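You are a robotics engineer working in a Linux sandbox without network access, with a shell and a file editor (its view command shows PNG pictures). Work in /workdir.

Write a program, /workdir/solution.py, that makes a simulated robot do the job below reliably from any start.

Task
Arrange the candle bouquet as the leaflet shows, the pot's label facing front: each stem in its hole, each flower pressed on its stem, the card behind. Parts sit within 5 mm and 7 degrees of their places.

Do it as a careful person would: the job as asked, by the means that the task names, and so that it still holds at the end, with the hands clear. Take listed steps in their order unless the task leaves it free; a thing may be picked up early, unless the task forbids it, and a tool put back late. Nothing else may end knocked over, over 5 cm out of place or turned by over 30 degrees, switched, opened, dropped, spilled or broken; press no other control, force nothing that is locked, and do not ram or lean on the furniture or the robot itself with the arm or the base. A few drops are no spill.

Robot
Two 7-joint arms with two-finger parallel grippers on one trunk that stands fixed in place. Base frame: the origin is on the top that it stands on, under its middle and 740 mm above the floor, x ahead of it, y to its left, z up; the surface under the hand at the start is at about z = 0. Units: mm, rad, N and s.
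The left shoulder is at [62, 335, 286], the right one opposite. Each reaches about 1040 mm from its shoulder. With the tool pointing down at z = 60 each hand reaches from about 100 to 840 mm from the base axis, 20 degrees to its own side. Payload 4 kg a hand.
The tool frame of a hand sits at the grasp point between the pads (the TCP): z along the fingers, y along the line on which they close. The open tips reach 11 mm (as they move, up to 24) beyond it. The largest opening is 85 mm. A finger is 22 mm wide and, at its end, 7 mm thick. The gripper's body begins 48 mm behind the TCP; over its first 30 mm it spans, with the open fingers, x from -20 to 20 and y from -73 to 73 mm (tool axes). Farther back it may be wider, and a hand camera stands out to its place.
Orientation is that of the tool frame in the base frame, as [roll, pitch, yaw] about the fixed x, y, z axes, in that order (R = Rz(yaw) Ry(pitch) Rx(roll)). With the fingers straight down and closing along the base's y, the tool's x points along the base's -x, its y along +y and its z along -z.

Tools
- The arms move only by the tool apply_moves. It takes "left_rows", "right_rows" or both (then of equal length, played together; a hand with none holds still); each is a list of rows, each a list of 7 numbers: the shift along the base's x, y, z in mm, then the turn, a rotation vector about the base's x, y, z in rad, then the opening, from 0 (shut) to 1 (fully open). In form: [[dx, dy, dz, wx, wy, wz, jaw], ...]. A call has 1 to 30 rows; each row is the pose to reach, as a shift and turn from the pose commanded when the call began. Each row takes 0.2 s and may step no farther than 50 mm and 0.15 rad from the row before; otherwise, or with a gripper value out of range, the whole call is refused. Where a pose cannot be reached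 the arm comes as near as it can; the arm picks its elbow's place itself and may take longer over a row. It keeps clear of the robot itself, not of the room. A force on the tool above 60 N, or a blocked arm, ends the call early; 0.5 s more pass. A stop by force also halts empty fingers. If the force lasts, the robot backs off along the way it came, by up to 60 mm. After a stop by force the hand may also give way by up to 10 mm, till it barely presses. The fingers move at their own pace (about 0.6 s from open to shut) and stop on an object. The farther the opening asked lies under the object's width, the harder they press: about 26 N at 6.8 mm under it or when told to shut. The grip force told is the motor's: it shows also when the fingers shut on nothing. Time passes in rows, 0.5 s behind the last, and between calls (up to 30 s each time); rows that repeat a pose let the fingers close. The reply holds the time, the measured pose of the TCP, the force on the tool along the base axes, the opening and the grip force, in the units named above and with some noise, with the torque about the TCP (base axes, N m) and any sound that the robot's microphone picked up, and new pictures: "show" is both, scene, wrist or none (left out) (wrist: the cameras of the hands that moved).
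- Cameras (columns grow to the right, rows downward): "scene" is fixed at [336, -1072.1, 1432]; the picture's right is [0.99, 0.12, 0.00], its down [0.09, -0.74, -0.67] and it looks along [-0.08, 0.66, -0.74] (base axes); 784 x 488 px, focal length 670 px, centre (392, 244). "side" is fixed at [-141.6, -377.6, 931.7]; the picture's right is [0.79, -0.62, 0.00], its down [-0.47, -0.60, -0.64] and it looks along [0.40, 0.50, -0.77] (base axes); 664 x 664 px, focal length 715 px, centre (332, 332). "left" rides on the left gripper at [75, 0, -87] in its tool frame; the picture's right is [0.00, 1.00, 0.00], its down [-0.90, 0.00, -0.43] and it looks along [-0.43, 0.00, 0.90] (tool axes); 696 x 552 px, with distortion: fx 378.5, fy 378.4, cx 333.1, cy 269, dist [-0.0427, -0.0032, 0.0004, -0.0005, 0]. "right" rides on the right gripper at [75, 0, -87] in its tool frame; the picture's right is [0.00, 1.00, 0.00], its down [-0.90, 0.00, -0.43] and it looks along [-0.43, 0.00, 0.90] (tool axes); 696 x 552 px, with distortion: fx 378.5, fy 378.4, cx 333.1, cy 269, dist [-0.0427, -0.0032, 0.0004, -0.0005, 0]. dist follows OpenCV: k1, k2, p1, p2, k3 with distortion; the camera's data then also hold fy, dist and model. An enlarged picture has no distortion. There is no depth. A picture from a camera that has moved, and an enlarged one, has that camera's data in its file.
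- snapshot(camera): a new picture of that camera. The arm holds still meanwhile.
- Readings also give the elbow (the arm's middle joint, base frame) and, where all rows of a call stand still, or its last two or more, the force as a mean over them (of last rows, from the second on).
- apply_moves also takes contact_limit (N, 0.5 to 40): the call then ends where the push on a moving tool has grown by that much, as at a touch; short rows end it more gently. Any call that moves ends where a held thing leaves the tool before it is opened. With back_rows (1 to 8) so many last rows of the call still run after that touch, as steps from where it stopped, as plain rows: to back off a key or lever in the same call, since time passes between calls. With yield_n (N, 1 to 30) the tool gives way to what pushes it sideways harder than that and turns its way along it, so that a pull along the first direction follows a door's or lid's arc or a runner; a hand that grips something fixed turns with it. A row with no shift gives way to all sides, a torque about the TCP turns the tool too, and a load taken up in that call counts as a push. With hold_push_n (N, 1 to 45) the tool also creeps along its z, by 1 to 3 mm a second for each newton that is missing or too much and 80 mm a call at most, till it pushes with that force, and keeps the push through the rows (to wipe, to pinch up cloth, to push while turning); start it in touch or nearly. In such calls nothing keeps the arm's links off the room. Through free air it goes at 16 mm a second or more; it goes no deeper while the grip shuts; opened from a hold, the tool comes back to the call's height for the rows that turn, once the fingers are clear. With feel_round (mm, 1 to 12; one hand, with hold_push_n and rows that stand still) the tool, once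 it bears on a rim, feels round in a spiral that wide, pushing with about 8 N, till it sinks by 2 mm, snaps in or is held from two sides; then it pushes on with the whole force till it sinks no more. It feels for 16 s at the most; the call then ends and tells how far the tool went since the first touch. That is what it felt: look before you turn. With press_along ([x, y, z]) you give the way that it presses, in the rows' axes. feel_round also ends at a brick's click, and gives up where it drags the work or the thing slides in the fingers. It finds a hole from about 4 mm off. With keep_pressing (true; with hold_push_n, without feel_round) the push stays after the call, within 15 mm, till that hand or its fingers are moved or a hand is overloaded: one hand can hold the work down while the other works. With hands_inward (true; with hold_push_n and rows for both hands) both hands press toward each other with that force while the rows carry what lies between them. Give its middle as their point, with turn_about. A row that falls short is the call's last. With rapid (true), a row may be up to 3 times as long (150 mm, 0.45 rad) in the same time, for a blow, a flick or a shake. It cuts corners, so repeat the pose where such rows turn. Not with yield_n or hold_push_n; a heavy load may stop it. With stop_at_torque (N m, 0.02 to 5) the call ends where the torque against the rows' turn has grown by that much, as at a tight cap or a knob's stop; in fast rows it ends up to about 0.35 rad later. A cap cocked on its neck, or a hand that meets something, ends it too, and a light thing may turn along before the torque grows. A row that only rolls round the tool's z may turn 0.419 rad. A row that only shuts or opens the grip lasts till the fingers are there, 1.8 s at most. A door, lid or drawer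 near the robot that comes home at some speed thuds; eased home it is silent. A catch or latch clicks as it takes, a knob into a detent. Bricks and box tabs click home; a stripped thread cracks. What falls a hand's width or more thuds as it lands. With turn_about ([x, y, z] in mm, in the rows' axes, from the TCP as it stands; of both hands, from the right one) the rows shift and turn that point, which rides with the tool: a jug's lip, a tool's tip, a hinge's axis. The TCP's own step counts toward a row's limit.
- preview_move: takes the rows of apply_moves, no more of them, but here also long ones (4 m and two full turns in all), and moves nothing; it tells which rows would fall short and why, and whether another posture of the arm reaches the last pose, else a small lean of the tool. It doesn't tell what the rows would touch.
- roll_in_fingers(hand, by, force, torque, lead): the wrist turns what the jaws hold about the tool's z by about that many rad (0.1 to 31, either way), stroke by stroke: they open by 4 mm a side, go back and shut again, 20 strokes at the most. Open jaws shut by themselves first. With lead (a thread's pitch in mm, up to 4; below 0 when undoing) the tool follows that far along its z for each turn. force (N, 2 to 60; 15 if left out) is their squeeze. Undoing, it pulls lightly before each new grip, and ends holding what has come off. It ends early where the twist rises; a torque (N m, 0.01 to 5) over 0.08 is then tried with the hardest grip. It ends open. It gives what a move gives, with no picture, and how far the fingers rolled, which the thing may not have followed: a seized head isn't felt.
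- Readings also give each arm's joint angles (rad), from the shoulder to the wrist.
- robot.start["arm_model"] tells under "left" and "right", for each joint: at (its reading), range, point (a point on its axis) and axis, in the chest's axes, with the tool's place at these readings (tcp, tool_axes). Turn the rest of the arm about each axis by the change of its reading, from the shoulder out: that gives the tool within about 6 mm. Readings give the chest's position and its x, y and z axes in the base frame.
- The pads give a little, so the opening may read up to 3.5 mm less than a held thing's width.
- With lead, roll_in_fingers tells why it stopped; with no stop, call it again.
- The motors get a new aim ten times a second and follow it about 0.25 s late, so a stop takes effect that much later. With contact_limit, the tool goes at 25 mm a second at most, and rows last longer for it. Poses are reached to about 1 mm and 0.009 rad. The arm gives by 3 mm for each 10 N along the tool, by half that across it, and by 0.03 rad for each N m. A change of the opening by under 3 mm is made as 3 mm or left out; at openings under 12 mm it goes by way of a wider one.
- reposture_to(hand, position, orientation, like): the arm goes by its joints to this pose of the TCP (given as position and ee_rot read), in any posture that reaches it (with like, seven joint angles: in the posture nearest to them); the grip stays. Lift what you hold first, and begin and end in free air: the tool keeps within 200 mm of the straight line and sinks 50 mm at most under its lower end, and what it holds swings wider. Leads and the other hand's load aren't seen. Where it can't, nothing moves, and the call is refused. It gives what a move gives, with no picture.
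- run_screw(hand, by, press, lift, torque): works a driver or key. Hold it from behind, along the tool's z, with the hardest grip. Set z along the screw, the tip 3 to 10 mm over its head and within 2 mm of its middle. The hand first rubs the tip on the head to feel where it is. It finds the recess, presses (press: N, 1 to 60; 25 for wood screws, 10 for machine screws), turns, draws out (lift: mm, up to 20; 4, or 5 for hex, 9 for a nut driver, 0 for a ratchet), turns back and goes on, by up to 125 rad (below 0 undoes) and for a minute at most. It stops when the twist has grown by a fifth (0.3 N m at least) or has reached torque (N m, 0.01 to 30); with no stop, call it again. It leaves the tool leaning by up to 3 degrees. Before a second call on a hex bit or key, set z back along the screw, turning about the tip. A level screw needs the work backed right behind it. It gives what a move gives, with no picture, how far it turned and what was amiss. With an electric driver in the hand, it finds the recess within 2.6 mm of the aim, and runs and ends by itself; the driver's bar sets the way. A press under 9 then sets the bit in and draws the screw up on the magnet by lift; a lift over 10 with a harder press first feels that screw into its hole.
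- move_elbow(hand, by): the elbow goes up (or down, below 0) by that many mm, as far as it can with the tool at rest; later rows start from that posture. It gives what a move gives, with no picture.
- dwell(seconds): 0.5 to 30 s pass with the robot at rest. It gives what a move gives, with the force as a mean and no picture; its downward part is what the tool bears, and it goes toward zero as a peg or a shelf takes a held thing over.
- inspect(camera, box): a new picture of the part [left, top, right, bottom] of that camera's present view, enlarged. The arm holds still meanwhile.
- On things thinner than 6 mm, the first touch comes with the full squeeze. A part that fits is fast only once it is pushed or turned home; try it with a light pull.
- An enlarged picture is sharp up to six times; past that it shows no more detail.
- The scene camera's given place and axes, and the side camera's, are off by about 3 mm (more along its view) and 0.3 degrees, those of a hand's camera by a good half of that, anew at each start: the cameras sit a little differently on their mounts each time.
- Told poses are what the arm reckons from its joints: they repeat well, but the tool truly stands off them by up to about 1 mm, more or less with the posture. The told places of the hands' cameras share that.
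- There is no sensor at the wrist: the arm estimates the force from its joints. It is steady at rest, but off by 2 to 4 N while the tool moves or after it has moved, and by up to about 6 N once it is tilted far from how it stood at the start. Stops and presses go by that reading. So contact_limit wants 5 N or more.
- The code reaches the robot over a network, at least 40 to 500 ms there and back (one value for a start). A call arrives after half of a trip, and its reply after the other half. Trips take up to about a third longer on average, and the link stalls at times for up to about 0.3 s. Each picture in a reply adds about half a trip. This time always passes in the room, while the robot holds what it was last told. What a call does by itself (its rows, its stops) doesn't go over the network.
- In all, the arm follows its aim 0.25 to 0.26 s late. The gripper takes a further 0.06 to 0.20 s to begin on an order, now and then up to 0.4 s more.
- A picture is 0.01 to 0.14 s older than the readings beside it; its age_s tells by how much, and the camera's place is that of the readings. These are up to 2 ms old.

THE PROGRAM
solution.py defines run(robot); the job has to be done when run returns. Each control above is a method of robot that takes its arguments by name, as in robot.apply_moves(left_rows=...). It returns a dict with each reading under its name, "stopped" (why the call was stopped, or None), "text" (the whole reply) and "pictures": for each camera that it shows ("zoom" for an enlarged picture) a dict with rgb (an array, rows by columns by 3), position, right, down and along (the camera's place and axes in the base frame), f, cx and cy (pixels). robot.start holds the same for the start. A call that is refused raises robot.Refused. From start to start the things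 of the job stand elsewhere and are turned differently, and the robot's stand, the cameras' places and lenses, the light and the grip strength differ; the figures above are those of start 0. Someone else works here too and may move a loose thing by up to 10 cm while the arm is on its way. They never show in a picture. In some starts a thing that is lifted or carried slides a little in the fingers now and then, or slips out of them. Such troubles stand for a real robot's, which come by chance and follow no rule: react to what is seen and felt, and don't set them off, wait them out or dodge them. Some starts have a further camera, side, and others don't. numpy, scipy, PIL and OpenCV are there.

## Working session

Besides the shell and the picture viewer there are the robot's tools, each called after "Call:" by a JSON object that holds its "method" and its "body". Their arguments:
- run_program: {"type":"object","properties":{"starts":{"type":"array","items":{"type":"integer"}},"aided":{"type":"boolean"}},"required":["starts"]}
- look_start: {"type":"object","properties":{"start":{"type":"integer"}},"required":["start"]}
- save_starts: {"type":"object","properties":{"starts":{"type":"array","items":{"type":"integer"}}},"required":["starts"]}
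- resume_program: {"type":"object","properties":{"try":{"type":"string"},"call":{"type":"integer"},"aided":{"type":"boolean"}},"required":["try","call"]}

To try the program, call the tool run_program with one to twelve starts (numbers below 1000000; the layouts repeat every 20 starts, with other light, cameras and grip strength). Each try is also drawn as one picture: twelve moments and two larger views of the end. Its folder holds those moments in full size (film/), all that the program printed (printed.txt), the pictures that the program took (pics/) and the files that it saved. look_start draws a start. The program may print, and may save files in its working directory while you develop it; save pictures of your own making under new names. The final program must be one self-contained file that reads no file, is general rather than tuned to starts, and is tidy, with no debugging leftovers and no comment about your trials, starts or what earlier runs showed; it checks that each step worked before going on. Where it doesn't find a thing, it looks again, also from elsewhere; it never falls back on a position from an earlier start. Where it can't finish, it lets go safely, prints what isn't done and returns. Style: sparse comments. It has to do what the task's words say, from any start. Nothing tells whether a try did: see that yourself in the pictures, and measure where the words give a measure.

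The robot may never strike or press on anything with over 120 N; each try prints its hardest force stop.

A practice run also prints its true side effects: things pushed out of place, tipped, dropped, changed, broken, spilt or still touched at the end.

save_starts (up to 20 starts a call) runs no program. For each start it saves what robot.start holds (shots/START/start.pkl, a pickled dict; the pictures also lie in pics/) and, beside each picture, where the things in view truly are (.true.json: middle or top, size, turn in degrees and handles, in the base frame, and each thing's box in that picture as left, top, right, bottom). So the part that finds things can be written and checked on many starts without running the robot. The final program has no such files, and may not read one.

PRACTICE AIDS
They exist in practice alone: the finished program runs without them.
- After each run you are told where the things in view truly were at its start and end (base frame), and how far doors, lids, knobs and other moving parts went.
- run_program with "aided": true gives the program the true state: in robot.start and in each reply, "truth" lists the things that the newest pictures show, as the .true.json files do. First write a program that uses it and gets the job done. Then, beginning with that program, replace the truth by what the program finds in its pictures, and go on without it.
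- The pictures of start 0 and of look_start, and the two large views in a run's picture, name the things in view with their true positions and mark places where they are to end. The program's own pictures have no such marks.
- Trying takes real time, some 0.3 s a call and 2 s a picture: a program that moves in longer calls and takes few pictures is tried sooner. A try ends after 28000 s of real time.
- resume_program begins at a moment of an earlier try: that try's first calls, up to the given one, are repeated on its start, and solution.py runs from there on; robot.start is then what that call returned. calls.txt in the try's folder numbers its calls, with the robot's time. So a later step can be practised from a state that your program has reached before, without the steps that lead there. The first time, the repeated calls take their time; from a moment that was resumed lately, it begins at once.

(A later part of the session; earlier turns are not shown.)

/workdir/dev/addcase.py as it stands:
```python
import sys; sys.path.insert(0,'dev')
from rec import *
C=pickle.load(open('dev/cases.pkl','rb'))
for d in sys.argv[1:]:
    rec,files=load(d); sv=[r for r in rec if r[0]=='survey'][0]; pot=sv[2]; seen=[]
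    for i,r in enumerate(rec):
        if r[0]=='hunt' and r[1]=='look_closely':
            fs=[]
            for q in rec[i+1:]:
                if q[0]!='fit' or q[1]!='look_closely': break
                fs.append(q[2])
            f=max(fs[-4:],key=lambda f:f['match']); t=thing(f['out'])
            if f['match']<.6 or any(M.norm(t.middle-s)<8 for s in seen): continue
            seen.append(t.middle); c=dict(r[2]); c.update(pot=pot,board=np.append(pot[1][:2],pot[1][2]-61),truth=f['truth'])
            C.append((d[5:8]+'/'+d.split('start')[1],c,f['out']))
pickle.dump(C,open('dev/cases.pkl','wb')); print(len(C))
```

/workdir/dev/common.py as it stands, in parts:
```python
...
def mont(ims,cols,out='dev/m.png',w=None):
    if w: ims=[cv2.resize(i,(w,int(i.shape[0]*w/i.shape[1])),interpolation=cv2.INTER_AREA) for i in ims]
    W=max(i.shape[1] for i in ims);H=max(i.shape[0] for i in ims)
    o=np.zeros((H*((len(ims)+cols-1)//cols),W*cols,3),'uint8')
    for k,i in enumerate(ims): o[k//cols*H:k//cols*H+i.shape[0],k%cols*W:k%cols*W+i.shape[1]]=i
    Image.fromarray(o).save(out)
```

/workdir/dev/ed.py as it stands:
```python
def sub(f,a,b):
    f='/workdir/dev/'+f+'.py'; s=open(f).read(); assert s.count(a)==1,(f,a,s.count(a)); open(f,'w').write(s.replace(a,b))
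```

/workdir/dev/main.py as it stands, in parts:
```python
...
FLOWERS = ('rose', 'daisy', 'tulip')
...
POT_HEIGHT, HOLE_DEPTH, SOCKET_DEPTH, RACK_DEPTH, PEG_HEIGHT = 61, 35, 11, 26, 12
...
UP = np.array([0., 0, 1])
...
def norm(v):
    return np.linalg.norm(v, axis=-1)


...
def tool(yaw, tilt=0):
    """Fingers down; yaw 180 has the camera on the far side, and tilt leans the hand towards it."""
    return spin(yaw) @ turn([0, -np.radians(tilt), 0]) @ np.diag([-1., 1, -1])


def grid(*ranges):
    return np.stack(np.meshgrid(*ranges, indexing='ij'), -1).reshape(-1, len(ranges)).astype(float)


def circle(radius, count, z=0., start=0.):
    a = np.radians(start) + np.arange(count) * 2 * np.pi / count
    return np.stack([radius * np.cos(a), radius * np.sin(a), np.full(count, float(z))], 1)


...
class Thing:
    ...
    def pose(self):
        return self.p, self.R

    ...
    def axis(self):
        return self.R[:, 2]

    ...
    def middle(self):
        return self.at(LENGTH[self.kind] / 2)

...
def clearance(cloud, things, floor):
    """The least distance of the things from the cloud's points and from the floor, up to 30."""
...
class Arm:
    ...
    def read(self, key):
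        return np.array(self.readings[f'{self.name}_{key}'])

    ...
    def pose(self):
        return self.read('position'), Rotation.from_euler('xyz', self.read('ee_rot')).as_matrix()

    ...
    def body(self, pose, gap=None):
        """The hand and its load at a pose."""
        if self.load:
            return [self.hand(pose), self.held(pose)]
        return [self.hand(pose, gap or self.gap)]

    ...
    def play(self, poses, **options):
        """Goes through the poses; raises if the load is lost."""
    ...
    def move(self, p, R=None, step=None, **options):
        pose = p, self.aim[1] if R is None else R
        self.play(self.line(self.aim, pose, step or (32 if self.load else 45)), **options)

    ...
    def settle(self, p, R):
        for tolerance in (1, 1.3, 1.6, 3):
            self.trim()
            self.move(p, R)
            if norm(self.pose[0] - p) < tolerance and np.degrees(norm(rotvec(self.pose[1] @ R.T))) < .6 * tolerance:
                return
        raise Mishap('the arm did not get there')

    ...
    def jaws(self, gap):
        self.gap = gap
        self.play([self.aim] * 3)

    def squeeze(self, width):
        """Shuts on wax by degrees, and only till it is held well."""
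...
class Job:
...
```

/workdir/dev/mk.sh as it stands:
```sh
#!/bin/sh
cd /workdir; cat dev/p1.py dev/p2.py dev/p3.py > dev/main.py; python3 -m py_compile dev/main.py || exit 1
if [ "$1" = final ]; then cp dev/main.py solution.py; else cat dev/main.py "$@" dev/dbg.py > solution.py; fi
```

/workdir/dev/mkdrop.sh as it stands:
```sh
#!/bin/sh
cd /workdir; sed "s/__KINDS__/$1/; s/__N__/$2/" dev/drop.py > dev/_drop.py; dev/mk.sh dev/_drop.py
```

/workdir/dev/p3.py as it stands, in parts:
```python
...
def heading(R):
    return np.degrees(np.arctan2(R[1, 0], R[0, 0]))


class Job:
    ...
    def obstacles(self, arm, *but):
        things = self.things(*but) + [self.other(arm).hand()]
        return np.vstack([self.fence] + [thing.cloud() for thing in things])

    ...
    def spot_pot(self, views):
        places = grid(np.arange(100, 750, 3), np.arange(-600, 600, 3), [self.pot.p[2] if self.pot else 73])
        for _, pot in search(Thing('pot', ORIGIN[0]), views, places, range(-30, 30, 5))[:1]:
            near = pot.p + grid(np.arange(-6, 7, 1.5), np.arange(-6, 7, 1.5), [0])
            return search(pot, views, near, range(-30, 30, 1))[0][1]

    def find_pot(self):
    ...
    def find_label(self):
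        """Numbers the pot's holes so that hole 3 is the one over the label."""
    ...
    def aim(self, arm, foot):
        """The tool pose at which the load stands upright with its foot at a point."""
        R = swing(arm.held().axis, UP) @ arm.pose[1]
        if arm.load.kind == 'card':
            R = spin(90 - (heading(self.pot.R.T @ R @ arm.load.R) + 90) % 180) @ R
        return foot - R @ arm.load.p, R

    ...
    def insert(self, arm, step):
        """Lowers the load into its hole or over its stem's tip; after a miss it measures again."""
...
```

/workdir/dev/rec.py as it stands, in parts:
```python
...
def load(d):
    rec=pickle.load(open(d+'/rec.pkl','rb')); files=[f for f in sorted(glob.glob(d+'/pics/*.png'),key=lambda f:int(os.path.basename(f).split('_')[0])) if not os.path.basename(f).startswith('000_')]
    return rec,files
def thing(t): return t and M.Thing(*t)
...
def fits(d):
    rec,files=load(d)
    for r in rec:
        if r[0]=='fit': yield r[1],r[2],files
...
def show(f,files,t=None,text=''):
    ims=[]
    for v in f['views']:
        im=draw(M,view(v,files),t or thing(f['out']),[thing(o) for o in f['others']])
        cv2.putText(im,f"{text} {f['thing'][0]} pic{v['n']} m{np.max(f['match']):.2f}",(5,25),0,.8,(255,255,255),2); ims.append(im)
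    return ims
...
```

Call:
{"method": "run_program", "body": {"starts": [44,45,46,47,48,49], "aided": true}}

```text
start 44: the program ran to its end; ended at 685 s after 329 calls; force stops 0; side effects: none; picture: runs/024_start44/film.png
truly, at the start (base frame, mm): long stem middle [438.0, 120.0, 78.0], turned -90.0 degrees; medium stem middle [339.0, 121.0, 63.0], turned -90.0 degrees; medium stem middle [389.0, 121.0, 63.0], turned -90.0 degrees; short stem middle [240.0, 120.0, 48.0], turned -90.0 degrees; short stem middle [190.0, 120.0, 48.0], turned -90.0 degrees; short stem middle [290.0, 120.0, 48.0], turned -90.0 degrees; card pick middle [317.0, 229.0, 98.0], turned -90.0 degrees; wax rose middle [315.0, -370.0, 49.0], turned -90.0 degrees; wax tulip middle [410.0, -370.0, 51.0], turned -90.0 degrees; wax tulip middle [220.0, -275.0, 51.0], turned -90.0 degrees; wax daisy middle [220.0, -370.0, 45.0], turned -90.0 degrees; wax rose middle [410.0, -275.0, 49.0], turned -90.0 degrees; wax daisy middle [315.0, -275.0, 45.0], turned -90.0 degrees; flower pot middle [315.0, -70.0, 44.0], turned -90.0 degrees; pale work board middle [315.0, -70.0, 19.0], turned -90.0 degrees; bouquet leaflet middle [587.0, -65.0, 133.0], turned -90.0 degrees
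truly, at the end (base frame, mm): long stem middle [316.0, -70.0, 103.0], turned -87.0 degrees; medium stem middle [342.0, -21.0, 88.0], turned -88.0 degrees; medium stem middle [342.0, -118.0, 88.0], turned -84.0 degrees; short stem middle [259.0, -70.0, 73.0], turned -61.0 degrees; short stem middle [288.0, -118.0, 73.0], turned -100.0 degrees; short stem middle [287.0, -21.0, 73.0], turned -76.0 degrees; card pick middle [369.0, -71.0, 123.0], turned -90.0 degrees; wax rose middle [317.0, -71.0, 182.0], turned -91.0 degrees; wax tulip middle [340.0, -118.0, 154.0], turned -79.0 degrees; wax tulip middle [339.0, -21.0, 154.0], turned -81.0 degrees; wax daisy middle [289.0, -118.0, 118.0], turned -89.0 degrees; wax rose middle [257.0, -69.0, 122.0], turned -91.0 degrees; wax daisy middle [287.0, -20.0, 118.0], turned -88.0 degrees
The bouquet is arranged.
t 684.9 pics 82 cpu 128 MB 414

start 45: the program ran to its end; ended at 693 s after 332 calls; force stops 0; side effects: none; picture: runs/024_start45/film.png
truly, at the start (base frame, mm): long stem middle [488.0, 120.0, 78.0], turned -90.0 degrees; medium stem middle [389.0, 121.0, 63.0], turned -90.0 degrees; medium stem middle [439.0, 121.0, 63.0], turned -90.0 degrees; short stem middle [290.0, 120.0, 48.0], turned -90.0 degrees; short stem middle [240.0, 120.0, 48.0], turned -90.0 degrees; short stem middle [340.0, 120.0, 48.0], turned -90.0 degrees; card pick middle [367.0, 229.0, 98.0], turned -90.0 degrees; wax rose middle [365.0, -370.0, 49.0], turned -90.0 degrees; wax tulip middle [460.0, -370.0, 51.0], turned -90.0 degrees; wax tulip middle [270.0, -275.0, 51.0], turned -90.0 degrees; wax daisy middle [270.0, -370.0, 45.0], turned -90.0 degrees; wax rose middle [460.0, -275.0, 49.0],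 turned -90.0 degrees; wax daisy middle [365.0, -275.0, 45.0], turned -90.0 degrees; flower pot middle [365.0, -70.0, 44.0], turned -90.0 degrees; pale work board middle [365.0, -70.0, 19.0], turned -90.0 degrees; bouquet leaflet middle [639.0, -98.0, 133.0], turned -90.0 degrees
truly, at the end (base frame, mm): long stem middle [366.0, -71.0, 103.0], turned -86.0 degrees; medium stem middle [392.0, -21.0, 88.0], turned -83.0 degrees; medium stem middle [393.0, -118.0, 88.0], turned -86.0 degrees; short stem middle [308.0, -70.0, 73.0], turned -104.0 degrees; short stem middle [338.0, -119.0, 73.0], turned -91.0 degrees; short stem middle [337.0, -21.0, 73.0], turned -110.0 degrees; card pick middle [421.0, -71.0, 123.0], turned -90.0 degrees; wax rose middle [368.0, -71.0, 182.0], turned -92.0 degrees; wax tulip middle [392.0, -116.0, 154.0], turned -98.0 degrees; wax tulip middle [390.0, -21.0, 154.0], turned -80.0 degrees; wax daisy middle [338.0, -118.0, 118.0], turned -87.0 degrees; wax rose middle [307.0, -69.0, 122.0], turned -89.0 degrees; wax daisy middle [338.0, -21.0, 118.0], turned -89.0 degrees
The bouquet is arranged.
t 692.7 pics 82 cpu 123 MB 407

start 46: the program ran to its end; ended at 614 s after 328 calls; force stops 0; side effects: none; picture: runs/024_start46/film.png
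truly, at the start (base frame, mm): long stem middle [438.0, 120.0, 78.0], turned -90.0 degrees; medium stem middle [339.0, 121.0, 63.0], turned -90.0 degrees; medium stem middle [389.0, 121.0, 63.0], turned -90.0 degrees; short stem middle [240.0, 120.0, 48.0], turned -90.0 degrees; short stem middle [190.0, 120.0, 48.0], turned -90.0 degrees; short stem middle [290.0, 120.0, 48.0], turned -90.0 degrees; card pick middle [317.0, 228.0, 98.0], turned -90.0 degrees; wax rose middle [315.0, -370.0, 49.0], turned -90.0 degrees; wax tulip middle [410.0, -370.0, 51.0], turned -90.0 degrees; wax tulip middle [220.0, -275.0, 51.0], turned -90.0 degrees; wax daisy middle [220.0, -370.0, 45.0], turned -90.0 degrees; wax rose middle [410.0, -275.0, 49.0], turned -90.0 degrees; wax daisy middle [315.0, -275.0, 45.0], turned -90.0 degrees; flower pot middle [315.0, -70.0, 44.0], turned -90.0 degrees; bouquet leaflet middle [589.0, -53.0, 133.0], turned -91.0 degrees; pale work board middle [315.0, -70.0, 19.0], turned -90.0 degrees
truly, at the end (base frame, mm): long stem middle [315.0, -69.0, 103.0], turned -101.0 degrees; medium stem middle [342.0, -21.0, 88.0], turned -99.0 degrees; medium stem middle [344.0, -118.0, 88.0], turned -74.0 degrees; short stem middle [259.0, -70.0, 73.0], turned -100.0 degrees; short stem middle [288.0, -119.0, 73.0], turned -99.0 degrees; short stem middle [286.0, -22.0, 73.0], turned -101.0 degrees; card pick middle [373.0, -69.0, 123.0], turned -90.0 degrees; wax rose middle [315.0, -68.0, 182.0], turned 1.0 degrees; wax tulip middle [345.0, -118.0, 154.0], turned -89.0 degrees; wax tulip middle [340.0, -20.0, 154.0], turned -97.0 degrees; wax daisy middle [289.0, -121.0, 118.0], turned -90.0 degrees; wax rose middle [257.0, -69.0, 122.0],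 turned -94.0 degrees; wax daisy middle [285.0, -21.0, 118.0], turned -89.0 degrees
The bouquet is arranged.
t 613.7 pics 82 cpu 126 MB 413

start 47: the program ran to its end; ended at 997 s after 456 calls; force stops 0; side effects: none; picture: runs/024_start47/film.png
truly, at the start (base frame, mm): long stem middle [488.0, 170.0, 78.0], turned -90.0 degrees; medium stem middle [389.0, 171.0, 63.0], turned -90.0 degrees; medium stem middle [439.0, 171.0, 63.0], turned -90.0 degrees; short stem middle [290.0, 170.0, 48.0], turned -90.0 degrees; short stem middle [240.0, 170.0, 48.0], turned -90.0 degrees; short stem middle [340.0, 170.0, 48.0], turned -90.0 degrees; card pick middle [367.0, 278.0, 98.0], turned -90.0 degrees; wax rose middle [365.0, -320.0, 49.0], turned -90.0 degrees; wax tulip middle [460.0, -320.0, 51.0], turned -90.0 degrees; wax tulip middle [270.0, -225.0, 51.0], turned -90.0 degrees; wax daisy middle [270.0, -320.0, 45.0], turned -90.0 degrees; wax rose middle [460.0, -225.0, 49.0], turned -90.0 degrees; wax daisy middle [365.0, -225.0, 45.0], turned -90.0 degrees; flower pot middle [365.0, -20.0, 44.0], turned -90.0 degrees; bouquet leaflet middle [635.0, -20.0, 133.0], turned -90.0 degrees; pale work board middle [365.0, -20.0, 19.0], turned -90.0 degrees
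truly, at the end (base frame, mm): long stem middle [364.0, -21.0, 103.0], turned -84.0 degrees; medium stem middle [392.0, 28.0, 88.0], turned -76.0 degrees; medium stem middle [393.0, -70.0, 88.0], turned -74.0 degrees; short stem middle [310.0, -20.0, 73.0], turned -98.0 degrees; short stem middle [337.0, -69.0, 73.0], turned -51.0 degrees; short stem middle [337.0, 29.0, 73.0], turned -80.0 degrees; card pick middle [423.0, -19.0, 123.0], turned -90.0 degrees; wax rose middle [361.0, -22.0, 182.0], turned -86.0 degrees; wax tulip middle [392.0, -72.0, 154.0], turned -23.0 degrees; wax tulip middle [390.0, 26.0, 154.0], turned -85.0 degrees; wax daisy middle [336.0, -70.0, 118.0], turned -89.0 degrees; wax rose middle [311.0, -20.0, 122.0], turned -88.0 degrees; wax daisy middle [336.0, 30.0, 118.0], turned 15.0 degrees
[316 hover] daisy at hole 2: it slipped out of the fingers
[337 find_label] daisy at hole 2: the arm was stopped on its way
[644 hover] tulip at hole 5: it slipped out of the fingers
The bouquet is arranged.
t 996.9 pics 114 cpu 218 MB 413

start 48: the program ran to its end; ended at 734 s after 346 calls; force stops 0; side effects: none; picture: runs/024_start48/film.png
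truly, at the start (base frame, mm): long stem middle [488.0, 20.0, 78.0], turned -90.0 degrees; medium stem middle [389.0, 21.0, 63.0], turned -90.0 degrees; medium stem middle [439.0, 21.0, 63.0], turned -90.0 degrees; short stem middle [290.0, 20.0, 48.0], turned -90.0 degrees; short stem middle [240.0, 20.0, 48.0], turned -90.0 degrees; short stem middle [340.0, 20.0, 48.0], turned -90.0 degrees; card pick middle [367.0, 128.0, 98.0], turned -90.0 degrees; wax rose middle [365.0, -470.0, 49.0], turned -90.0 degrees; wax tulip middle [460.0, -470.0, 51.0], turned -90.0 degrees; wax tulip middle [270.0, -375.0, 51.0], turned -90.0 degrees; wax daisy middle [270.0, -470.0, 45.0], turned -90.0 degrees; wax rose middle [460.0, -375.0, 49.0], turned -90.0 degrees; wax daisy middle [365.0, -375.0, 45.0], turned -90.0 degrees; flower pot middle [365.0, -170.0, 44.0], turned -90.0 degrees; bouquet leaflet middle [635.0, -170.0, 133.0], turned -90.0 degrees; pale work board middle [365.0, -170.0, 19.0], turned -90.0 degrees
truly, at the end (base frame, mm): long stem middle [364.0, -171.0, 103.0], turned -88.0 degrees; medium stem middle [392.0, -122.0, 88.0], turned -82.0 degrees; medium stem middle [392.0, -219.0, 88.0], turned -77.0 degrees; short stem middle [309.0, -171.0, 73.0], turned -104.0 degrees; short stem middle [338.0, -219.0, 73.0], turned -84.0 degrees; short stem middle [337.0, -121.0, 73.0], turned -92.0 degrees; card pick middle [421.0, -168.0, 123.0], turned -90.0 degrees; wax rose middle [363.0, -171.0, 182.0], turned -89.0 degrees; wax tulip middle [390.0, -221.0, 154.0], turned -88.0 degrees; wax tulip middle [390.0, -124.0, 154.0], turned -85.0 degrees; wax daisy middle [339.0, -219.0, 118.0], turned -86.0 degrees; wax rose middle [309.0, -172.0, 122.0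], turned -89.0 degrees; wax daisy middle [336.0, -120.0, 118.0], turned -91.0 degrees
The bouquet is arranged.
t 734.2 pics 82 cpu 129 MB 419

start 49: the program ran to its end; ended at 690 s after 344 calls; force stops 0; side effects: none; picture: runs/024_start49/film.png
truly, at the start (base frame, mm): long stem middle [438.0, 70.0, 78.0], turned -90.0 degrees; medium stem middle [339.0, 71.0, 63.0], turned -90.0 degrees; medium stem middle [389.0, 71.0, 63.0], turned -90.0 degrees; short stem middle [240.0, 70.0, 48.0], turned -90.0 degrees; short stem middle [190.0, 70.0, 48.0], turned -90.0 degrees; short stem middle [290.0, 70.0, 48.0], turned -90.0 degrees; card pick middle [317.0, 178.0, 98.0], turned -90.0 degrees; wax rose middle [315.0, -420.0, 49.0], turned -90.0 degrees; wax tulip middle [410.0, -420.0, 51.0], turned -90.0 degrees; wax tulip middle [220.0, -325.0, 51.0], turned -90.0 degrees; wax daisy middle [220.0, -420.0, 45.0], turned -90.0 degrees; wax rose middle [410.0, -325.0, 49.0], turned -90.0 degrees; wax daisy middle [315.0, -325.0, 45.0], turned -90.0 degrees; bouquet leaflet middle [585.0, -120.0, 133.0], turned -90.0 degrees; flower pot middle [315.0, -120.0, 44.0], turned -90.0 degrees; pale work board middle [315.0, -120.0, 19.0], turned -90.0 degrees
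truly, at the end (base frame, mm): long stem middle [316.0, -120.0, 103.0], turned -89.0 degrees; medium stem middle [342.0, -72.0, 88.0], turned -78.0 degrees; medium stem middle [342.0, -169.0, 88.0], turned -88.0 degrees; short stem middle [260.0, -120.0, 73.0], turned -98.0 degrees; short stem middle [287.0, -168.0, 73.0], turned -101.0 degrees; short stem middle [288.0, -72.0, 73.0], turned -90.0 degrees; card pick middle [371.0, -119.0, 123.0], turned -90.0 degrees; wax rose middle [316.0, -121.0, 182.0], turned -91.0 degrees; wax tulip middle [340.0, -170.0, 154.0], turned -83.0 degrees; wax tulip middle [340.0, -72.0, 154.0], turned -102.0 degrees; wax daisy middle [285.0, -167.0, 118.0], turned -89.0 degrees; wax rose middle [260.0, -120.0, 122.0], turned -86.0 degrees; wax daisy middle [289.0, -71.0, 118.0], turned -90.0 degrees
The bouquet is arranged.
t 690.1 pics 82 cpu 116 MB 419
```

```bash
cd /workdir; python3 dev/scan.py runs/024_start*; cd runs/024_start47; awk '$1>305 && $1<345' log.txt | cut -c1-230 | tail -26;  awk '/do \[\(.rose., 6/{f=1} /do \[\(.card/{f=0} f' log.txt | cut -c1-130 | tail -16
```

```text
024_start44 lean 2.2 1.5 2.1 4.0 3.0 2.2 2.2 F13 low 0.94 0.57 0.74 0.54 0.66 ['check_load:short:pic21:3.3', 'check_load:short:pic29:3.8', 'check_load:daisy:pic43:3.3', 'check_load:medium:pic52:3.2']
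024_start45 lean 2.2 1.1 1.1 3.0 2.7 3.2 1.0 F13 low 0.95 0.61 0.71 0.63 0.63 ['check_load:short:pic29:3.2']
024_start46 lean 2.2 2.1 3.2 3.4 2.1 2.0 2.2 F15 low 0.98 0.59 0.71 0.63 0.61 []
024_start47 lean 2.0 1.8 1.8 3.9 3.6 4.5 2.2 F53 low 0.98 0.49 0.80 0.64 0.63 ['316.0 MISHAP in hover it slipped out of the fingers', '336.7 MISHAP in find_label the arm was stopped on its way', '644.2 MISHAP in hover it slipped out of the fingers', "('daisy', 2)x2", "('tulip', 5)x2", 'take:daisy:pic59:4.2', 'slid daisy 2mm 4d', 'slid rose 0mm 6d']
024_start48 lean 2.0 1.8 2.1 3.9 3.9 2.2 2.0 F12 low 0.96 0.58 0.79 0.58 0.65 []
024_start49 lean 1.0 2.1 2.5 3.0 3.4 1.4 1.0 F12 low 0.99 0.61 0.72 0.61 0.66 []
 308.1     . r 3 [ 363.4 -225.8   57.7] F [-1.8 -0.5 -0.3] g 43.0 8.4 q [ 0.1  0.7 -0.4  1.9  0.4  1.  -0.1] 
 309.4     . r 3 [ 363.4 -225.8   57.7] F [-1.6 -0.5 -0.3] g 43.0 8.2 q [ 0.1  0.7 -0.4  1.9  0.4  1.  -0.1] 
 310.8     . r 3 [ 363.4 -225.8   57.9] F [-1.6 -0.6 -0.4] g 42.7 18.3 q [ 0.1  0.7 -0.4  1.9  0.4  1.  -0.1] 
 310.8 insert ['right', ('daisy', 2)]
 312.3     . r 4 [ 363.1 -225.9   94.2] F [-1.8 -1.5 -0.7] g 42.3 18.1 q [ 0.1  0.7 -0.5  1.9  0.4  1.1 -0.1] 
 312.3 hover ['right', ('daisy', 2)]
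 314.8     . r 4 [ 362.9 -225.5  194.3] F [-2.4 -0.9 -1.4] g 42.3 18.2 q [ 0.1  0.5 -0.5  1.8  0.3  1.3 -0. ] 
 316.0     . r 8 [ 350.9 -115.1  193.9] F [-1.9 -2.5 -1.1] g 37.4 0.1 q [ 0.3  0.6 -0.6  1.6  0.3  1.4 -0.2] ['heard: thud', 'stopped in row 4 (right hand): the held thing left the tool; the comma']
 316.0 MISHAP in hover it slipped out of the fingers
 316.0 withdraw []
 317.9     . r 5 [ 351.  -114.9  276. ] F [-2.1 -2.1 -1.7] g 37.4 0.1 q [ 0.3  0.5 -0.6  1.4  0.2  1.6 -0.2] 
 320.4     . r 9 [ 408.8 -351.7  390. ] F [-1.3 -0.8 -1.6] g 37.4 0.1 q [-0.3  0.1 -0.3  1.5  0.   1.6  0. ] 
 320.4 recover []
 320.4 find_pot []
 322.5     . l 3 [400.  201.4 390.1] F [ 2.9 -3.   2.8] g 26.9 0.0 q [ 0.4  0.1  0.1  1.5 -0.   1.6 -0.3] 
 324.4     . r 4 [ 400.3 -199.6  389.4] F [-1.  -1.3 -1.5] g 37.4 0.0 q [-0.   0.1 -0.4  1.5  0.1  1.6 -0.4] 
 324.4 face_front []
 324.4 find_label []
 327.4     . r 4 [ 409.1 -350.1  390.1] F [-0.2 -0.9 -0.5] g 37.4 0.1 q [-0.3  0.1 -0.3  1.5  0.   1.6  0. ] 
 332.4     . l 20 [318.8  42.5 243.3] F [ 2.2 -0.6  2.2] g 26.9 0.1 q [ 0.7  0.4 -0.4  1.7  0.4  1.3  1. ] 
 335.5     . l 8 [286.9 -20.8 185.4] F [ 1.6 -1.9  2.6] g 26.9 0.1 q [ 0.9  0.4 -0.5  2.   0.7  0.9  1.3] 
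 336.7     . l 2 [286.5 -23.9 149.7] F [-6.6  6.1 52.6] g 31.5 19.1 q [ 0.9  0.5 -0.5  2.   0.9  0.8  1.1] 
 336.7 MISHAP in find_label the arm was stopped on its way
 336.7 withdraw []
 339.8     . l 3 [286.3 -24.1 153.1] F [ 0.9 -2.   1.9] g 47.2 0.0 q [ 0.9  0.5 -0.5  2.   0.9  0.8  1.1] 
 341.9     . l 7 [286.8 -21.3 251.2] F [ 3.3 -1.5  3.9] g 47.2 0.1 q [ 0.8  0.3 -0.6  1.9  0.6  1.1  1.5] 
 900.2     . r 1 [364.3 -20.2 230.4] F [-1.1 -1.9 -0.3] g 42.0 20.8 q [ 0.7  0.6 -0.4  1.4  0.4  1.5  0.4] 
 900.2   fit check_load rose pic [102] moved [2.6 0.4 0.1] tilt 6.0 match 100 err [-0.7 -0.6  1.2] 6 0.4s
 900.2   fit track_pot pot pic [103] moved [-1.4 -1.4  0.3] tilt 0.0 match 98 err [-0.7 -1.  29.9] 0 0.4s
 900.2   fit check_placed long pic [104] moved [ 0.2 -0.1 -0.2] tilt 0.1 match 72 err [-0.6 -1.   0.7] 0 0.2s
 902.7     . r 1 [364.6 -21.3 214.7] F [-1.5 -1.2 -0.6] g 42.3 21.3 q [ 0.7  0.7 -0.4  1.3  0.3  1.6  0.5] 
 903.6     . r 1 [365.4 -21.8 212.9] F [-1.6 -1.4 -0.8] g 42.3 21.1 q [ 0.7  0.7 -0.4  1.3  0.3  1.6  0.5] 
 906.4     . r 7 [365.4 -21.9 199.3] F [-1.4 -0.5 -0.6] g 42.3 21.6 q [ 0.7  0.7 -0.4  1.3  0.4  1.5  0.5] 
 906.4 press ['right', ('rose', 6)]
 907.3     . r 1 [365.5 -21.9 199.1] F [-1.3 -0.4 -0.5] g 42.3 21.0 q [ 0.7  0.7 -0.4  1.3  0.4  1.5  0.5] 
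 908.7     . r 4 [365.9 -21.  195.4] F [-1.7 -0.9  5.6] g 42.3 21.6 q [ 0.7  0.7 -0.4  1.3  0.4  1.5  0.5] 
 909.8     . r 2 [365.8 -21.2 194.3] F [-1.5 -1.4  6.2] g 42.3 21.8 q [ 0.7  0.7 -0.4  1.4  0.4  1.5  0.5] ['heard: snap']
 910.6     . r 1 [365.7 -21.2 195. ] F [-2.1 -1.2 -0.6] g 42.3 21.5 q [ 0.7  0.7 -0.4  1.3  0.4  1.5  0.5] 
 914.9     . r 18 [365.3 -22.3 195.8] F [-1.7 -1.7 -1.6] g 42.0 21.9 q [ 0.7  0.7 -0.4  1.3  0.4  1.5  0.5] 
 916.4     . r 3 [365.3 -22.3 195.9] F [-1.8 -1.4 -1. ] g 58.4 0.0 q [ 0.7  0.7 -0.4  1.3  0.4  1.5  0.5] 
 917.8     . r 4 [365.3 -22.2 263. ] F [-2.2 -0.4 -0.4] g 58.4 0.1 q [ 0.7  0.6 -0.4  1.2  0.3  1.7  0.5] 
 917.8   fit check_placed rose pic [105] moved [-3.  -0.6  0.1] tilt 1.7 match 88 err [-0.5  0.3  0.5] 2 0.3s
```

```bash
cd /workdir/dev; python3 - <<'E'
import sys; sys.path.insert(0,'/workdir/dev')
from ed import sub
sub('p3','''            if clearance(cloud, arm.body((p, R), 85), self.floor) > 20:
''','''            if all(clearance(cloud, arm.body((p + rise * UP, R), gap), self.floor) > 20
                   for rise, gap in product((0, 50), (85, arm.gap))):
''')
sub('p3','''        cloud, options = self.obstacles(arm), []
        for yaw, tilt, distance in product(range(0, 360, 15), (-22, 0, 22), distances):''','''        cloud, options = self.obstacles(arm), []
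        if self.placed:  # a lost part may lie on top of the others
            cloud = np.vstack([cloud, self.pot.p + grid(range(-70, 71, 10), range(-70, 71, 10), (50, 85))])
        for yaw, tilt, distance in product(range(0, 360, 15), (-22, 0, 22), distances):''')
sub('p3','lambda sight, R: 6 * sight @ pot.R[:, 0], (170, 220))','lambda sight, R: 6 * sight @ pot.R[:, 0], (180, 230, 290))')
sub('p3','''        self.pot, self.loose, self.placed = None, [], {}
''','''        self.pot, self.facing, self.loose, self.placed = None, False, [], {}
''')
sub('p3','''            pot = self.spot_pot(views)
            if pot:
                self.pot = pot
''','''            pot = self.spot_pot(views)
            if pot:
                self.facing = self.facing and norm(pot.p - self.pot.p) < 6 and abs(heading(pot.R)) < 4
                self.pot = pot
''')
sub('p3','''            self.find_label()
            if abs(heading(self.pot.R)) < 4:
                return
''','''            if not self.facing:
                self.find_label()
                self.facing = abs(heading(self.pot.R)) < 4
            if self.facing:
                return
''')
sub('p3','''        self.pot = None
        self.find_pot()
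''','''        self.pot, self.facing = None, False
        self.find_pot()
''')
E
cd ..; dev/mk.sh; python3 dev/addcase.py runs/023_start41; grep -n 'hunt rose\|fit look_closely' runs/023_start41/log.txt | awk '/hunt/{print substr($0,1,170)}' | head -8; python3 - <<'E'
import sys; sys.path.insert(0,'/workdir/dev')
from rec import *
F=[(f,files) for tag,f,files in fits('runs/023_start41') if tag=='look_closely' and f['thing'][0]=='rose']
by={}
for f,files in F:
    k=f['views'][0]['n']
    if k not in by or f['match']>by[k]['match']: by[k]=f
for k,f in by.items(): t=thing(f['out']); print(k,t.middle.round(),t.axis.round(2),round(f['match'],2))
f=max(by.values(),key=lambda f:f['match']); mont(show(f,files),4,w=390)
E
```

```text
57
855:1224.0   hunt rose pics [137, 138, 139, 140, 141, 142] 6.6s truth [([313.0, -116.0, 140.0], 22), ([258.0, -68.0, 122.0], 2)]
892:1279.0   hunt rose pics [143, 144, 145, 146] 4.0s truth [([313.0, -116.0, 140.0], 22), ([258.0, -68.0, 122.0], 2)]
916:1279.0   hunt rose pics [137, 138, 139, 140, 141, 142] 5.4s truth [([313.0, -116.0, 140.0], 22), ([258.0, -68.0, 122.0], 2)]
948:1338.8   hunt rose pics [147, 148, 149, 150] 4.0s truth [([313.0, -116.0, 140.0], 22), ([258.0, -68.0, 122.0], 2)]
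1001:1418.6   hunt rose pics [155, 156, 157, 158, 159, 160] 5.1s truth [([313.0, -116.0, 140.0], 22), ([258.0, -68.0, 122.0], 2)]
1036:1471.2   hunt rose pics [161, 162, 163, 164] 3.1s truth [([313.0, -116.0, 140.0], 22), ([258.0, -68.0, 122.0], 2)]
1060:1471.2   hunt rose pics [155, 156, 157, 158, 159, 160] 5.2s truth [([313.0, -116.0, 140.0], 22), ([258.0, -68.0, 122.0], 2)]
1092:1523.3   hunt rose pics [165, 166, 167, 168] 4.5s truth [([313.0, -116.0, 140.0], 22), ([258.0, -68.0, 122.0], 2)]
143 [ 514. -204.   34.] [-0.24 -0.95  0.2 ] 0.32
147 [ 313. -117.  139.] [-0.36 -0.08  0.93] 0.97
161 [ 511. -203.   28.] [-0.21  0.95 -0.24] 0.39
165 [ 310. -113.  140.] [-0.05 -0.41  0.91] 0.49
169 [ 313. -117.  139.] [-0.35 -0.07  0.93] 1.0
183 [ 313. -117.  139.] [-0.36 -0.08  0.93] 0.98
197 [ 313. -117.  139.] [-0.35 -0.08  0.93] 0.95
211 [ 502. -212.   47.] [-0.28  0.96 -0.1 ] 0.33
215 [ 313. -117.  139.] [-0.36 -0.07  0.93] 1.0
229 [ 515. -198.   31.] [-0.27 -0.96  0.01] 0.35
233 [ 313. -117.  139.] [-0.36 -0.08  0.93] 0.93
247 [ 510. -202.   29.] [-0.22  0.97 -0.14] 0.34
251 [ 501. -193.   46.] [-0.35 -0.9  -0.26] 0.38
255 [ 510. -201.   27.] [-0.38  0.92  0.04] 0.34
```

View /workdir/dev/m.png

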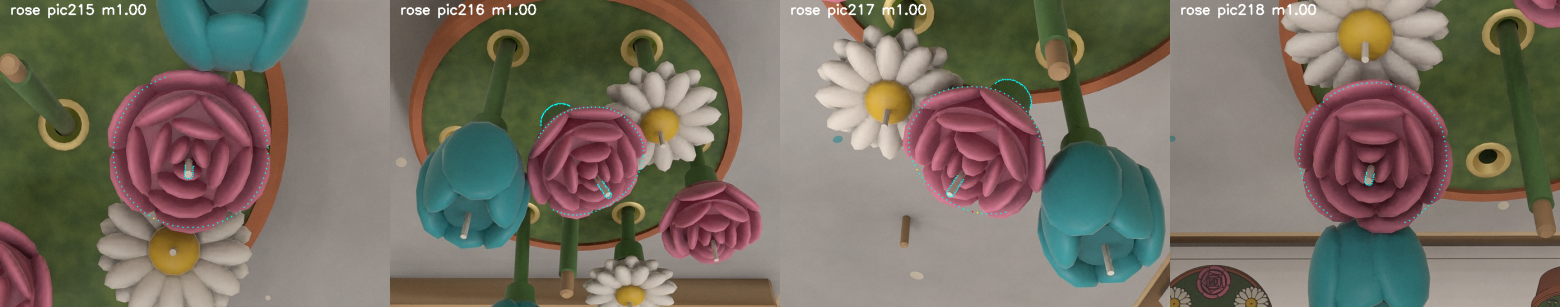

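```bash
cd /workdir/dev; python3 - <<'E'
import sys; sys.path.insert(0,'/workdir/dev')
from ed import sub
sub('p3','''        holds = [(abs(tilt - 22) / 20, tilt, usual if tilt <= 45 else 28)
                 for tilt in (22, 30, 45, 57, 75, 90, 110, 130, 150)]
''','''        holds = [(abs(tilt - 22) / 20, tilt, usual if tilt <= 45 else 28)
                 for tilt in (0, 22, 30, 45, 57, 75, 90, 110, 130, 150)]
        holds = [(cost + 3 * (tilt == 0), tilt, height) for cost, tilt, height in holds]
''')
sub('p3','''        if kind != 'card' or yaw % 180 == (90 if height == usual else 0):
            yield cost, (height * UP, tool(yaw, tilt))
''','''        R = tool(yaw, tilt)
        if kind != 'card' or yaw % 180 == (90 if height == usual else 0):
            yield cost, (height * UP, R)
        if kind in FLOWERS:  # with the fingertips only
            yield cost + 3, (28 * UP - 17 * R[:, 2], R)
''')
sub('p3','''        places = places[(norm((places - self.pot.p)[:, :2]) > 70) | (places[:, 2] > self.pot.p[2] - 3)]
''','''        x, y, z = (places - self.board).T
        in_pot, in_leaflet = (np.hypot(x, y) < 70) & (z < POT_HEIGHT - 3), (x > 172) & (abs(y) < 200)
        places = places[~in_pot & ~in_leaflet]
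''')
E
cd ..; dev/mk.sh; OMP_NUM_THREADS=1 timeout 550 python3 dev/h4.py rose daisy tulip
```

```text
11     daisy   151 [ -53 -228   20]  r  27.3 t32 g130 h 10 | l  26.4 t40 g110 h 15 2s
4      daisy    57 [ -4 -39  78]     r   9.1 t57 g  0 h 45 | l   5.5 t30 g 57 h 35 1s
6      daisy    56 [   5 -238   18]  r   6.5 t15 g 45 h 40 | l  26.6 t56 g110 h 32 1s
7      daisy   151 [  21 -125   19]  r  28.4 t 2 g150 h 19 | l   inf               0s
18.1   daisy    56 [-104 -252   18]  r   inf               | l   inf               | push -1.5 (array([ 56., -56.,   0.]), 0) | push 0.2 (array([54., 54.,  0.]), 29) 2s
11     rose      0 [  -1 -278   25]  r   0.5 t22 g 22 h 36 | l   1.6 t22 g 22 h 36 3s
4      rose    142 [  28 -132   21]  r  29.9 t24 g130 h 17 | l  28.7 t32 g110 h 22 1s
6      rose     80 [  1 -41  81]     r   3.8 t40 g 45 h 38 | l   3.1 t40 g 45 h 38 1s
7      rose     60 [  58 -107   19]  r   4.8 t16 g 57 h 33 | l   4.0 t16 g 57 h 33 1s
8      rose    142 [  15 -147   21]  r  27.6 t14 g130 h 20 | l  26.9 t14 g130 h 20 1s
9      rose     55 [  9 -57 122]     r   inf               | l   2.5 t51 g 30 h 42 1s
18.2   rose      0 [-39 -25  86]     r   0.3 t22 g 22 h 36 | l   0.7 t22 g 22 h 36 1s
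023/41 rose     22 [ -2 -46 128]     r   inf               | l   5.1 t44 g 22 h 44 1s
11     tulip    66 [10  8 79]        r   3.3 t32 g 45 h 42 | l   2.7 t32 g 45 h 42 0s
4      tulip    66 [ -70 -117   18]  r   inf               | l   inf               | push -5.2 (array([-73.,   0.,   0.]), 14) | push -3.6 (array([-72., -19.,   0.]), 29) 2s
6      tulip    90 [-106 -161   19]  r  25.3 t31 g 90 h 28 | l   4.6 t33 g 57 h 28 1s
7      tulip    66 [ -89 -122   18]  r   3.4 t26 g 45 h 41 | l   3.5 t21 g 45 h 39 1s
8      tulip    67 [ 12 -36  77]     r   inf               | l   4.0 t22 g 45 h 39 0s
9      tulip    65 [ 5 -9 77]        r   inf               | l   7.1 t14 g 57 h 37 1s
18.0   tulip    20 [-101 -197   43]  r   0.2 t20 g 22 h 37 | l   0.2 t29 g 22 h 37 1s
023/41 tulip    66 [ -60 -182   18]  r   6.5 t25 g 45 h 40 | l   inf               1s
023/41 tulip    90 [ -86 -182   18]  r  27.9 t26 g 90 h 28 | l   inf               0s
023/41 tulip    90 [-119 -155   18]  r  27.8 t25 g 75 h 32 | l  24.5 t17 g 75 h 28 1s
023/41 tulip    90 [-123 -100   18]  r  28.1 t22 g 90 h 28 | l   5.2 t40 g 57 h 28 1s
```

```bash
cd /workdir/dev; python3 - <<'E'
import sys; sys.path.insert(0,'/workdir/dev')
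from ed import sub
sub('p3','''                 for tilt in (0, 22, 30, 45, 57, 75, 90, 110, 130, 150)]
        holds = [(cost + 3 * (tilt == 0), tilt, height) for cost, tilt, height in holds]
''','''                 for tilt in (22, 30, 45, 57, 75, 90, 110, 130, 150)]
''')
E
cd ..; dev/mk.sh; tail -3 runs/024_start44/calls.txt | cut -c1-150; cat > dev/x3.py <<'E'


def run(robot):
    import pickle
    class R0:
        def __getattr__(s, k): return getattr(robot, k)
        start = {**pickle.load(open('/workdir/shots/0/start.pkl', 'rb')), **{k: v for k, v in robot.start.items() if k != 'pictures'}}
    job = Job(R0()); arm = job.arms[1]; rng = np.random.default_rng(1)
    R = tool(200, 22); c = np.array([315., -70, 193.5])
    arm.gap = 58; arm.move(c + [0, 0, 190], R); arm.move(c + 60 * UP, R)
    def where():
        t = [x for x in robot.snapshot(camera='right')['truth'] if 'rose' in x['name']]
        return np.array(max(t, key=lambda x: x['centre'][2])['centre'])[:2] - c[:2]
    out = {}; off = where()
    for i in range(48):
        v = 'ABCD'[i % 4]
        arm.settle(c + 45 * UP + [*off * .8, 0], R); arm.move(c + [*off * .8, 0], R, step=8)
        arm.jaws(44.5); arm.squeeze(42.5)
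        u = circle(1, 1, 0, rng.uniform(0, 360))[0]; p = c + np.append(rng.normal(size=2) * .6, 0)
        arm.play([(c + 4.5 * u, R)] * 2 + [(p, R)] * 2)
        if v in 'CD': p = p - 2.2 * UP
        arm.play([(p, R)] * 2); f = arm.read('ft_force')[2]
        if v in 'BC': arm.play([(p + o, R) for o in np.vstack([circle(3, 8), circle(2.3, 8)])] + [(p, R)] * 2)
        if v == 'D': arm.play([(p + o, R) for o in np.vstack([circle(4, 8), circle(3, 8)])] + [(p, R)] * 2)
        if v in 'CD': arm.move(arm.pose[0] + UP)
        arm.jaws(58); arm.move(arm.pose[0] + 60 * UP, step=20)
        off = where(); out.setdefault(v, []).append('%.1f' % norm(off) + ('(%.0f)' % f if v == 'C' else ''))
    for v in out: print(v, *out[v])
E
cat dev/main.py dev/x3.py > solution.py
```

```text
327 671.7 s inspect
328 682.5 s apply_moves
329 684.9 s apply_moves
```

Call:
{"method": "resume_program", "body": {"try": "024_start44", "call": 328, "aided": true}}

```text
start 44: the program ran to its end; ended at 1620 s after 597 calls; force stops 0; side effects: none; picture: runs/025_start44/film.png
truly, at the start (base frame, mm): long stem middle [438.0, 120.0, 78.0], turned -90.0 degrees; medium stem middle [339.0, 121.0, 63.0], turned -90.0 degrees; medium stem middle [389.0, 121.0, 63.0], turned -90.0 degrees; short stem middle [240.0, 120.0, 48.0], turned -90.0 degrees; short stem middle [190.0, 120.0, 48.0], turned -90.0 degrees; short stem middle [290.0, 120.0, 48.0], turned -90.0 degrees; card pick middle [317.0, 229.0, 98.0], turned -90.0 degrees; wax rose middle [315.0, -370.0, 49.0], turned -90.0 degrees; wax tulip middle [410.0, -370.0, 51.0], turned -90.0 degrees; wax tulip middle [220.0, -275.0, 51.0], turned -90.0 degrees; wax daisy middle [220.0, -370.0, 45.0], turned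 -90.0 degrees; wax rose middle [410.0, -275.0, 49.0], turned -90.0 degrees; wax daisy middle [315.0, -275.0, 45.0], turned -90.0 degrees; flower pot middle [315.0, -70.0, 44.0], turned -90.0 degrees; pale work board middle [315.0, -70.0, 19.0], turned -90.0 degrees; bouquet leaflet middle [587.0, -65.0, 133.0], turned -90.0 degrees
truly, at the end (base frame, mm): long stem middle [315.0, -70.0, 103.0], turned -81.0 degrees; medium stem middle [342.0, -23.0, 88.0], turned -90.0 degrees; medium stem middle [342.0, -120.0, 88.0], turned -90.0 degrees; short stem middle [259.0, -71.0, 73.0], turned -63.0 degrees; short stem middle [288.0, -120.0, 73.0], turned -97.0 degrees; short stem middle [287.0, -22.0, 73.0], turned -72.0 degrees; card pick middle [370.0, -72.0, 123.0], turned -89.0 degrees; wax rose middle [313.0, -69.0, 182.0], turned -85.0 degrees; wax tulip middle [340.0, -119.0, 154.0], turned -85.0 degrees; wax tulip middle [340.0, -23.0, 154.0], turned -83.0 degrees; wax daisy middle [290.0, -119.0, 118.0], turned -85.0 degrees; wax rose middle [258.0, -70.0, 122.0], turned -93.0 degrees; wax daisy middle [287.0, -21.0, 118.0], turned -84.0 degrees; flower pot middle [316.0, -71.0, 44.0], turned -90.0 degrees; pale work board middle [315.0, -70.0, 19.0], turned -90.0 degrees; bouquet leaflet middle [587.0, -65.0, 133.0], turned -90.0 degrees
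A 2.8 4.1 3.6 4.0 5.0 4.2 3.2 3.2 2.8 3.0 2.2 2.2
B 3.6 3.6 2.0 3.0 4.1 3.6 2.8 3.2 3.2 3.2 3.6 2.2
C 2.8(6) 2.2(4) 1.0(5) 2.2(5) 3.0(6) 4.0(4) 3.2(4) 3.0(5) 3.6(6) 3.2(6) 3.0(6) 2.2(5)
D 3.2 2.8 2.2 3.6 2.2 3.6 2.8 3.2 2.2 3.0 2.2 2.2
```

```bash
cd /workdir/dev; python3 - <<'E'
import sys; sys.path.insert(0,'/workdir/dev')
from ed import sub
sub('p3','''        arm.move(arm.pose[0] + UP)
        if step[1] == 6:  # circling centres the stem's foot in its hole, so that the tall rose leans less
            p = np.append(p[:2], arm.aim[0][2])
            arm.play([(p + offset, R) for offset in np.vstack([circle(3, 8), circle(2.3, 8)])] + [(p, R)] * 2)
''','''        if step[1] == 6:  # circling centres the stem's foot in its hole, so that the tall rose leans less
            p = arm.aim[0]
            arm.play([(p + offset, R) for offset in (*circle(3.8, 8), *circle(2.8, 8), 0, 0)])
        arm.move(arm.pose[0] + UP)
''')
E
cd ..; dev/mkdrop.sh "('card',)" 1
```

```text
(no output)
```

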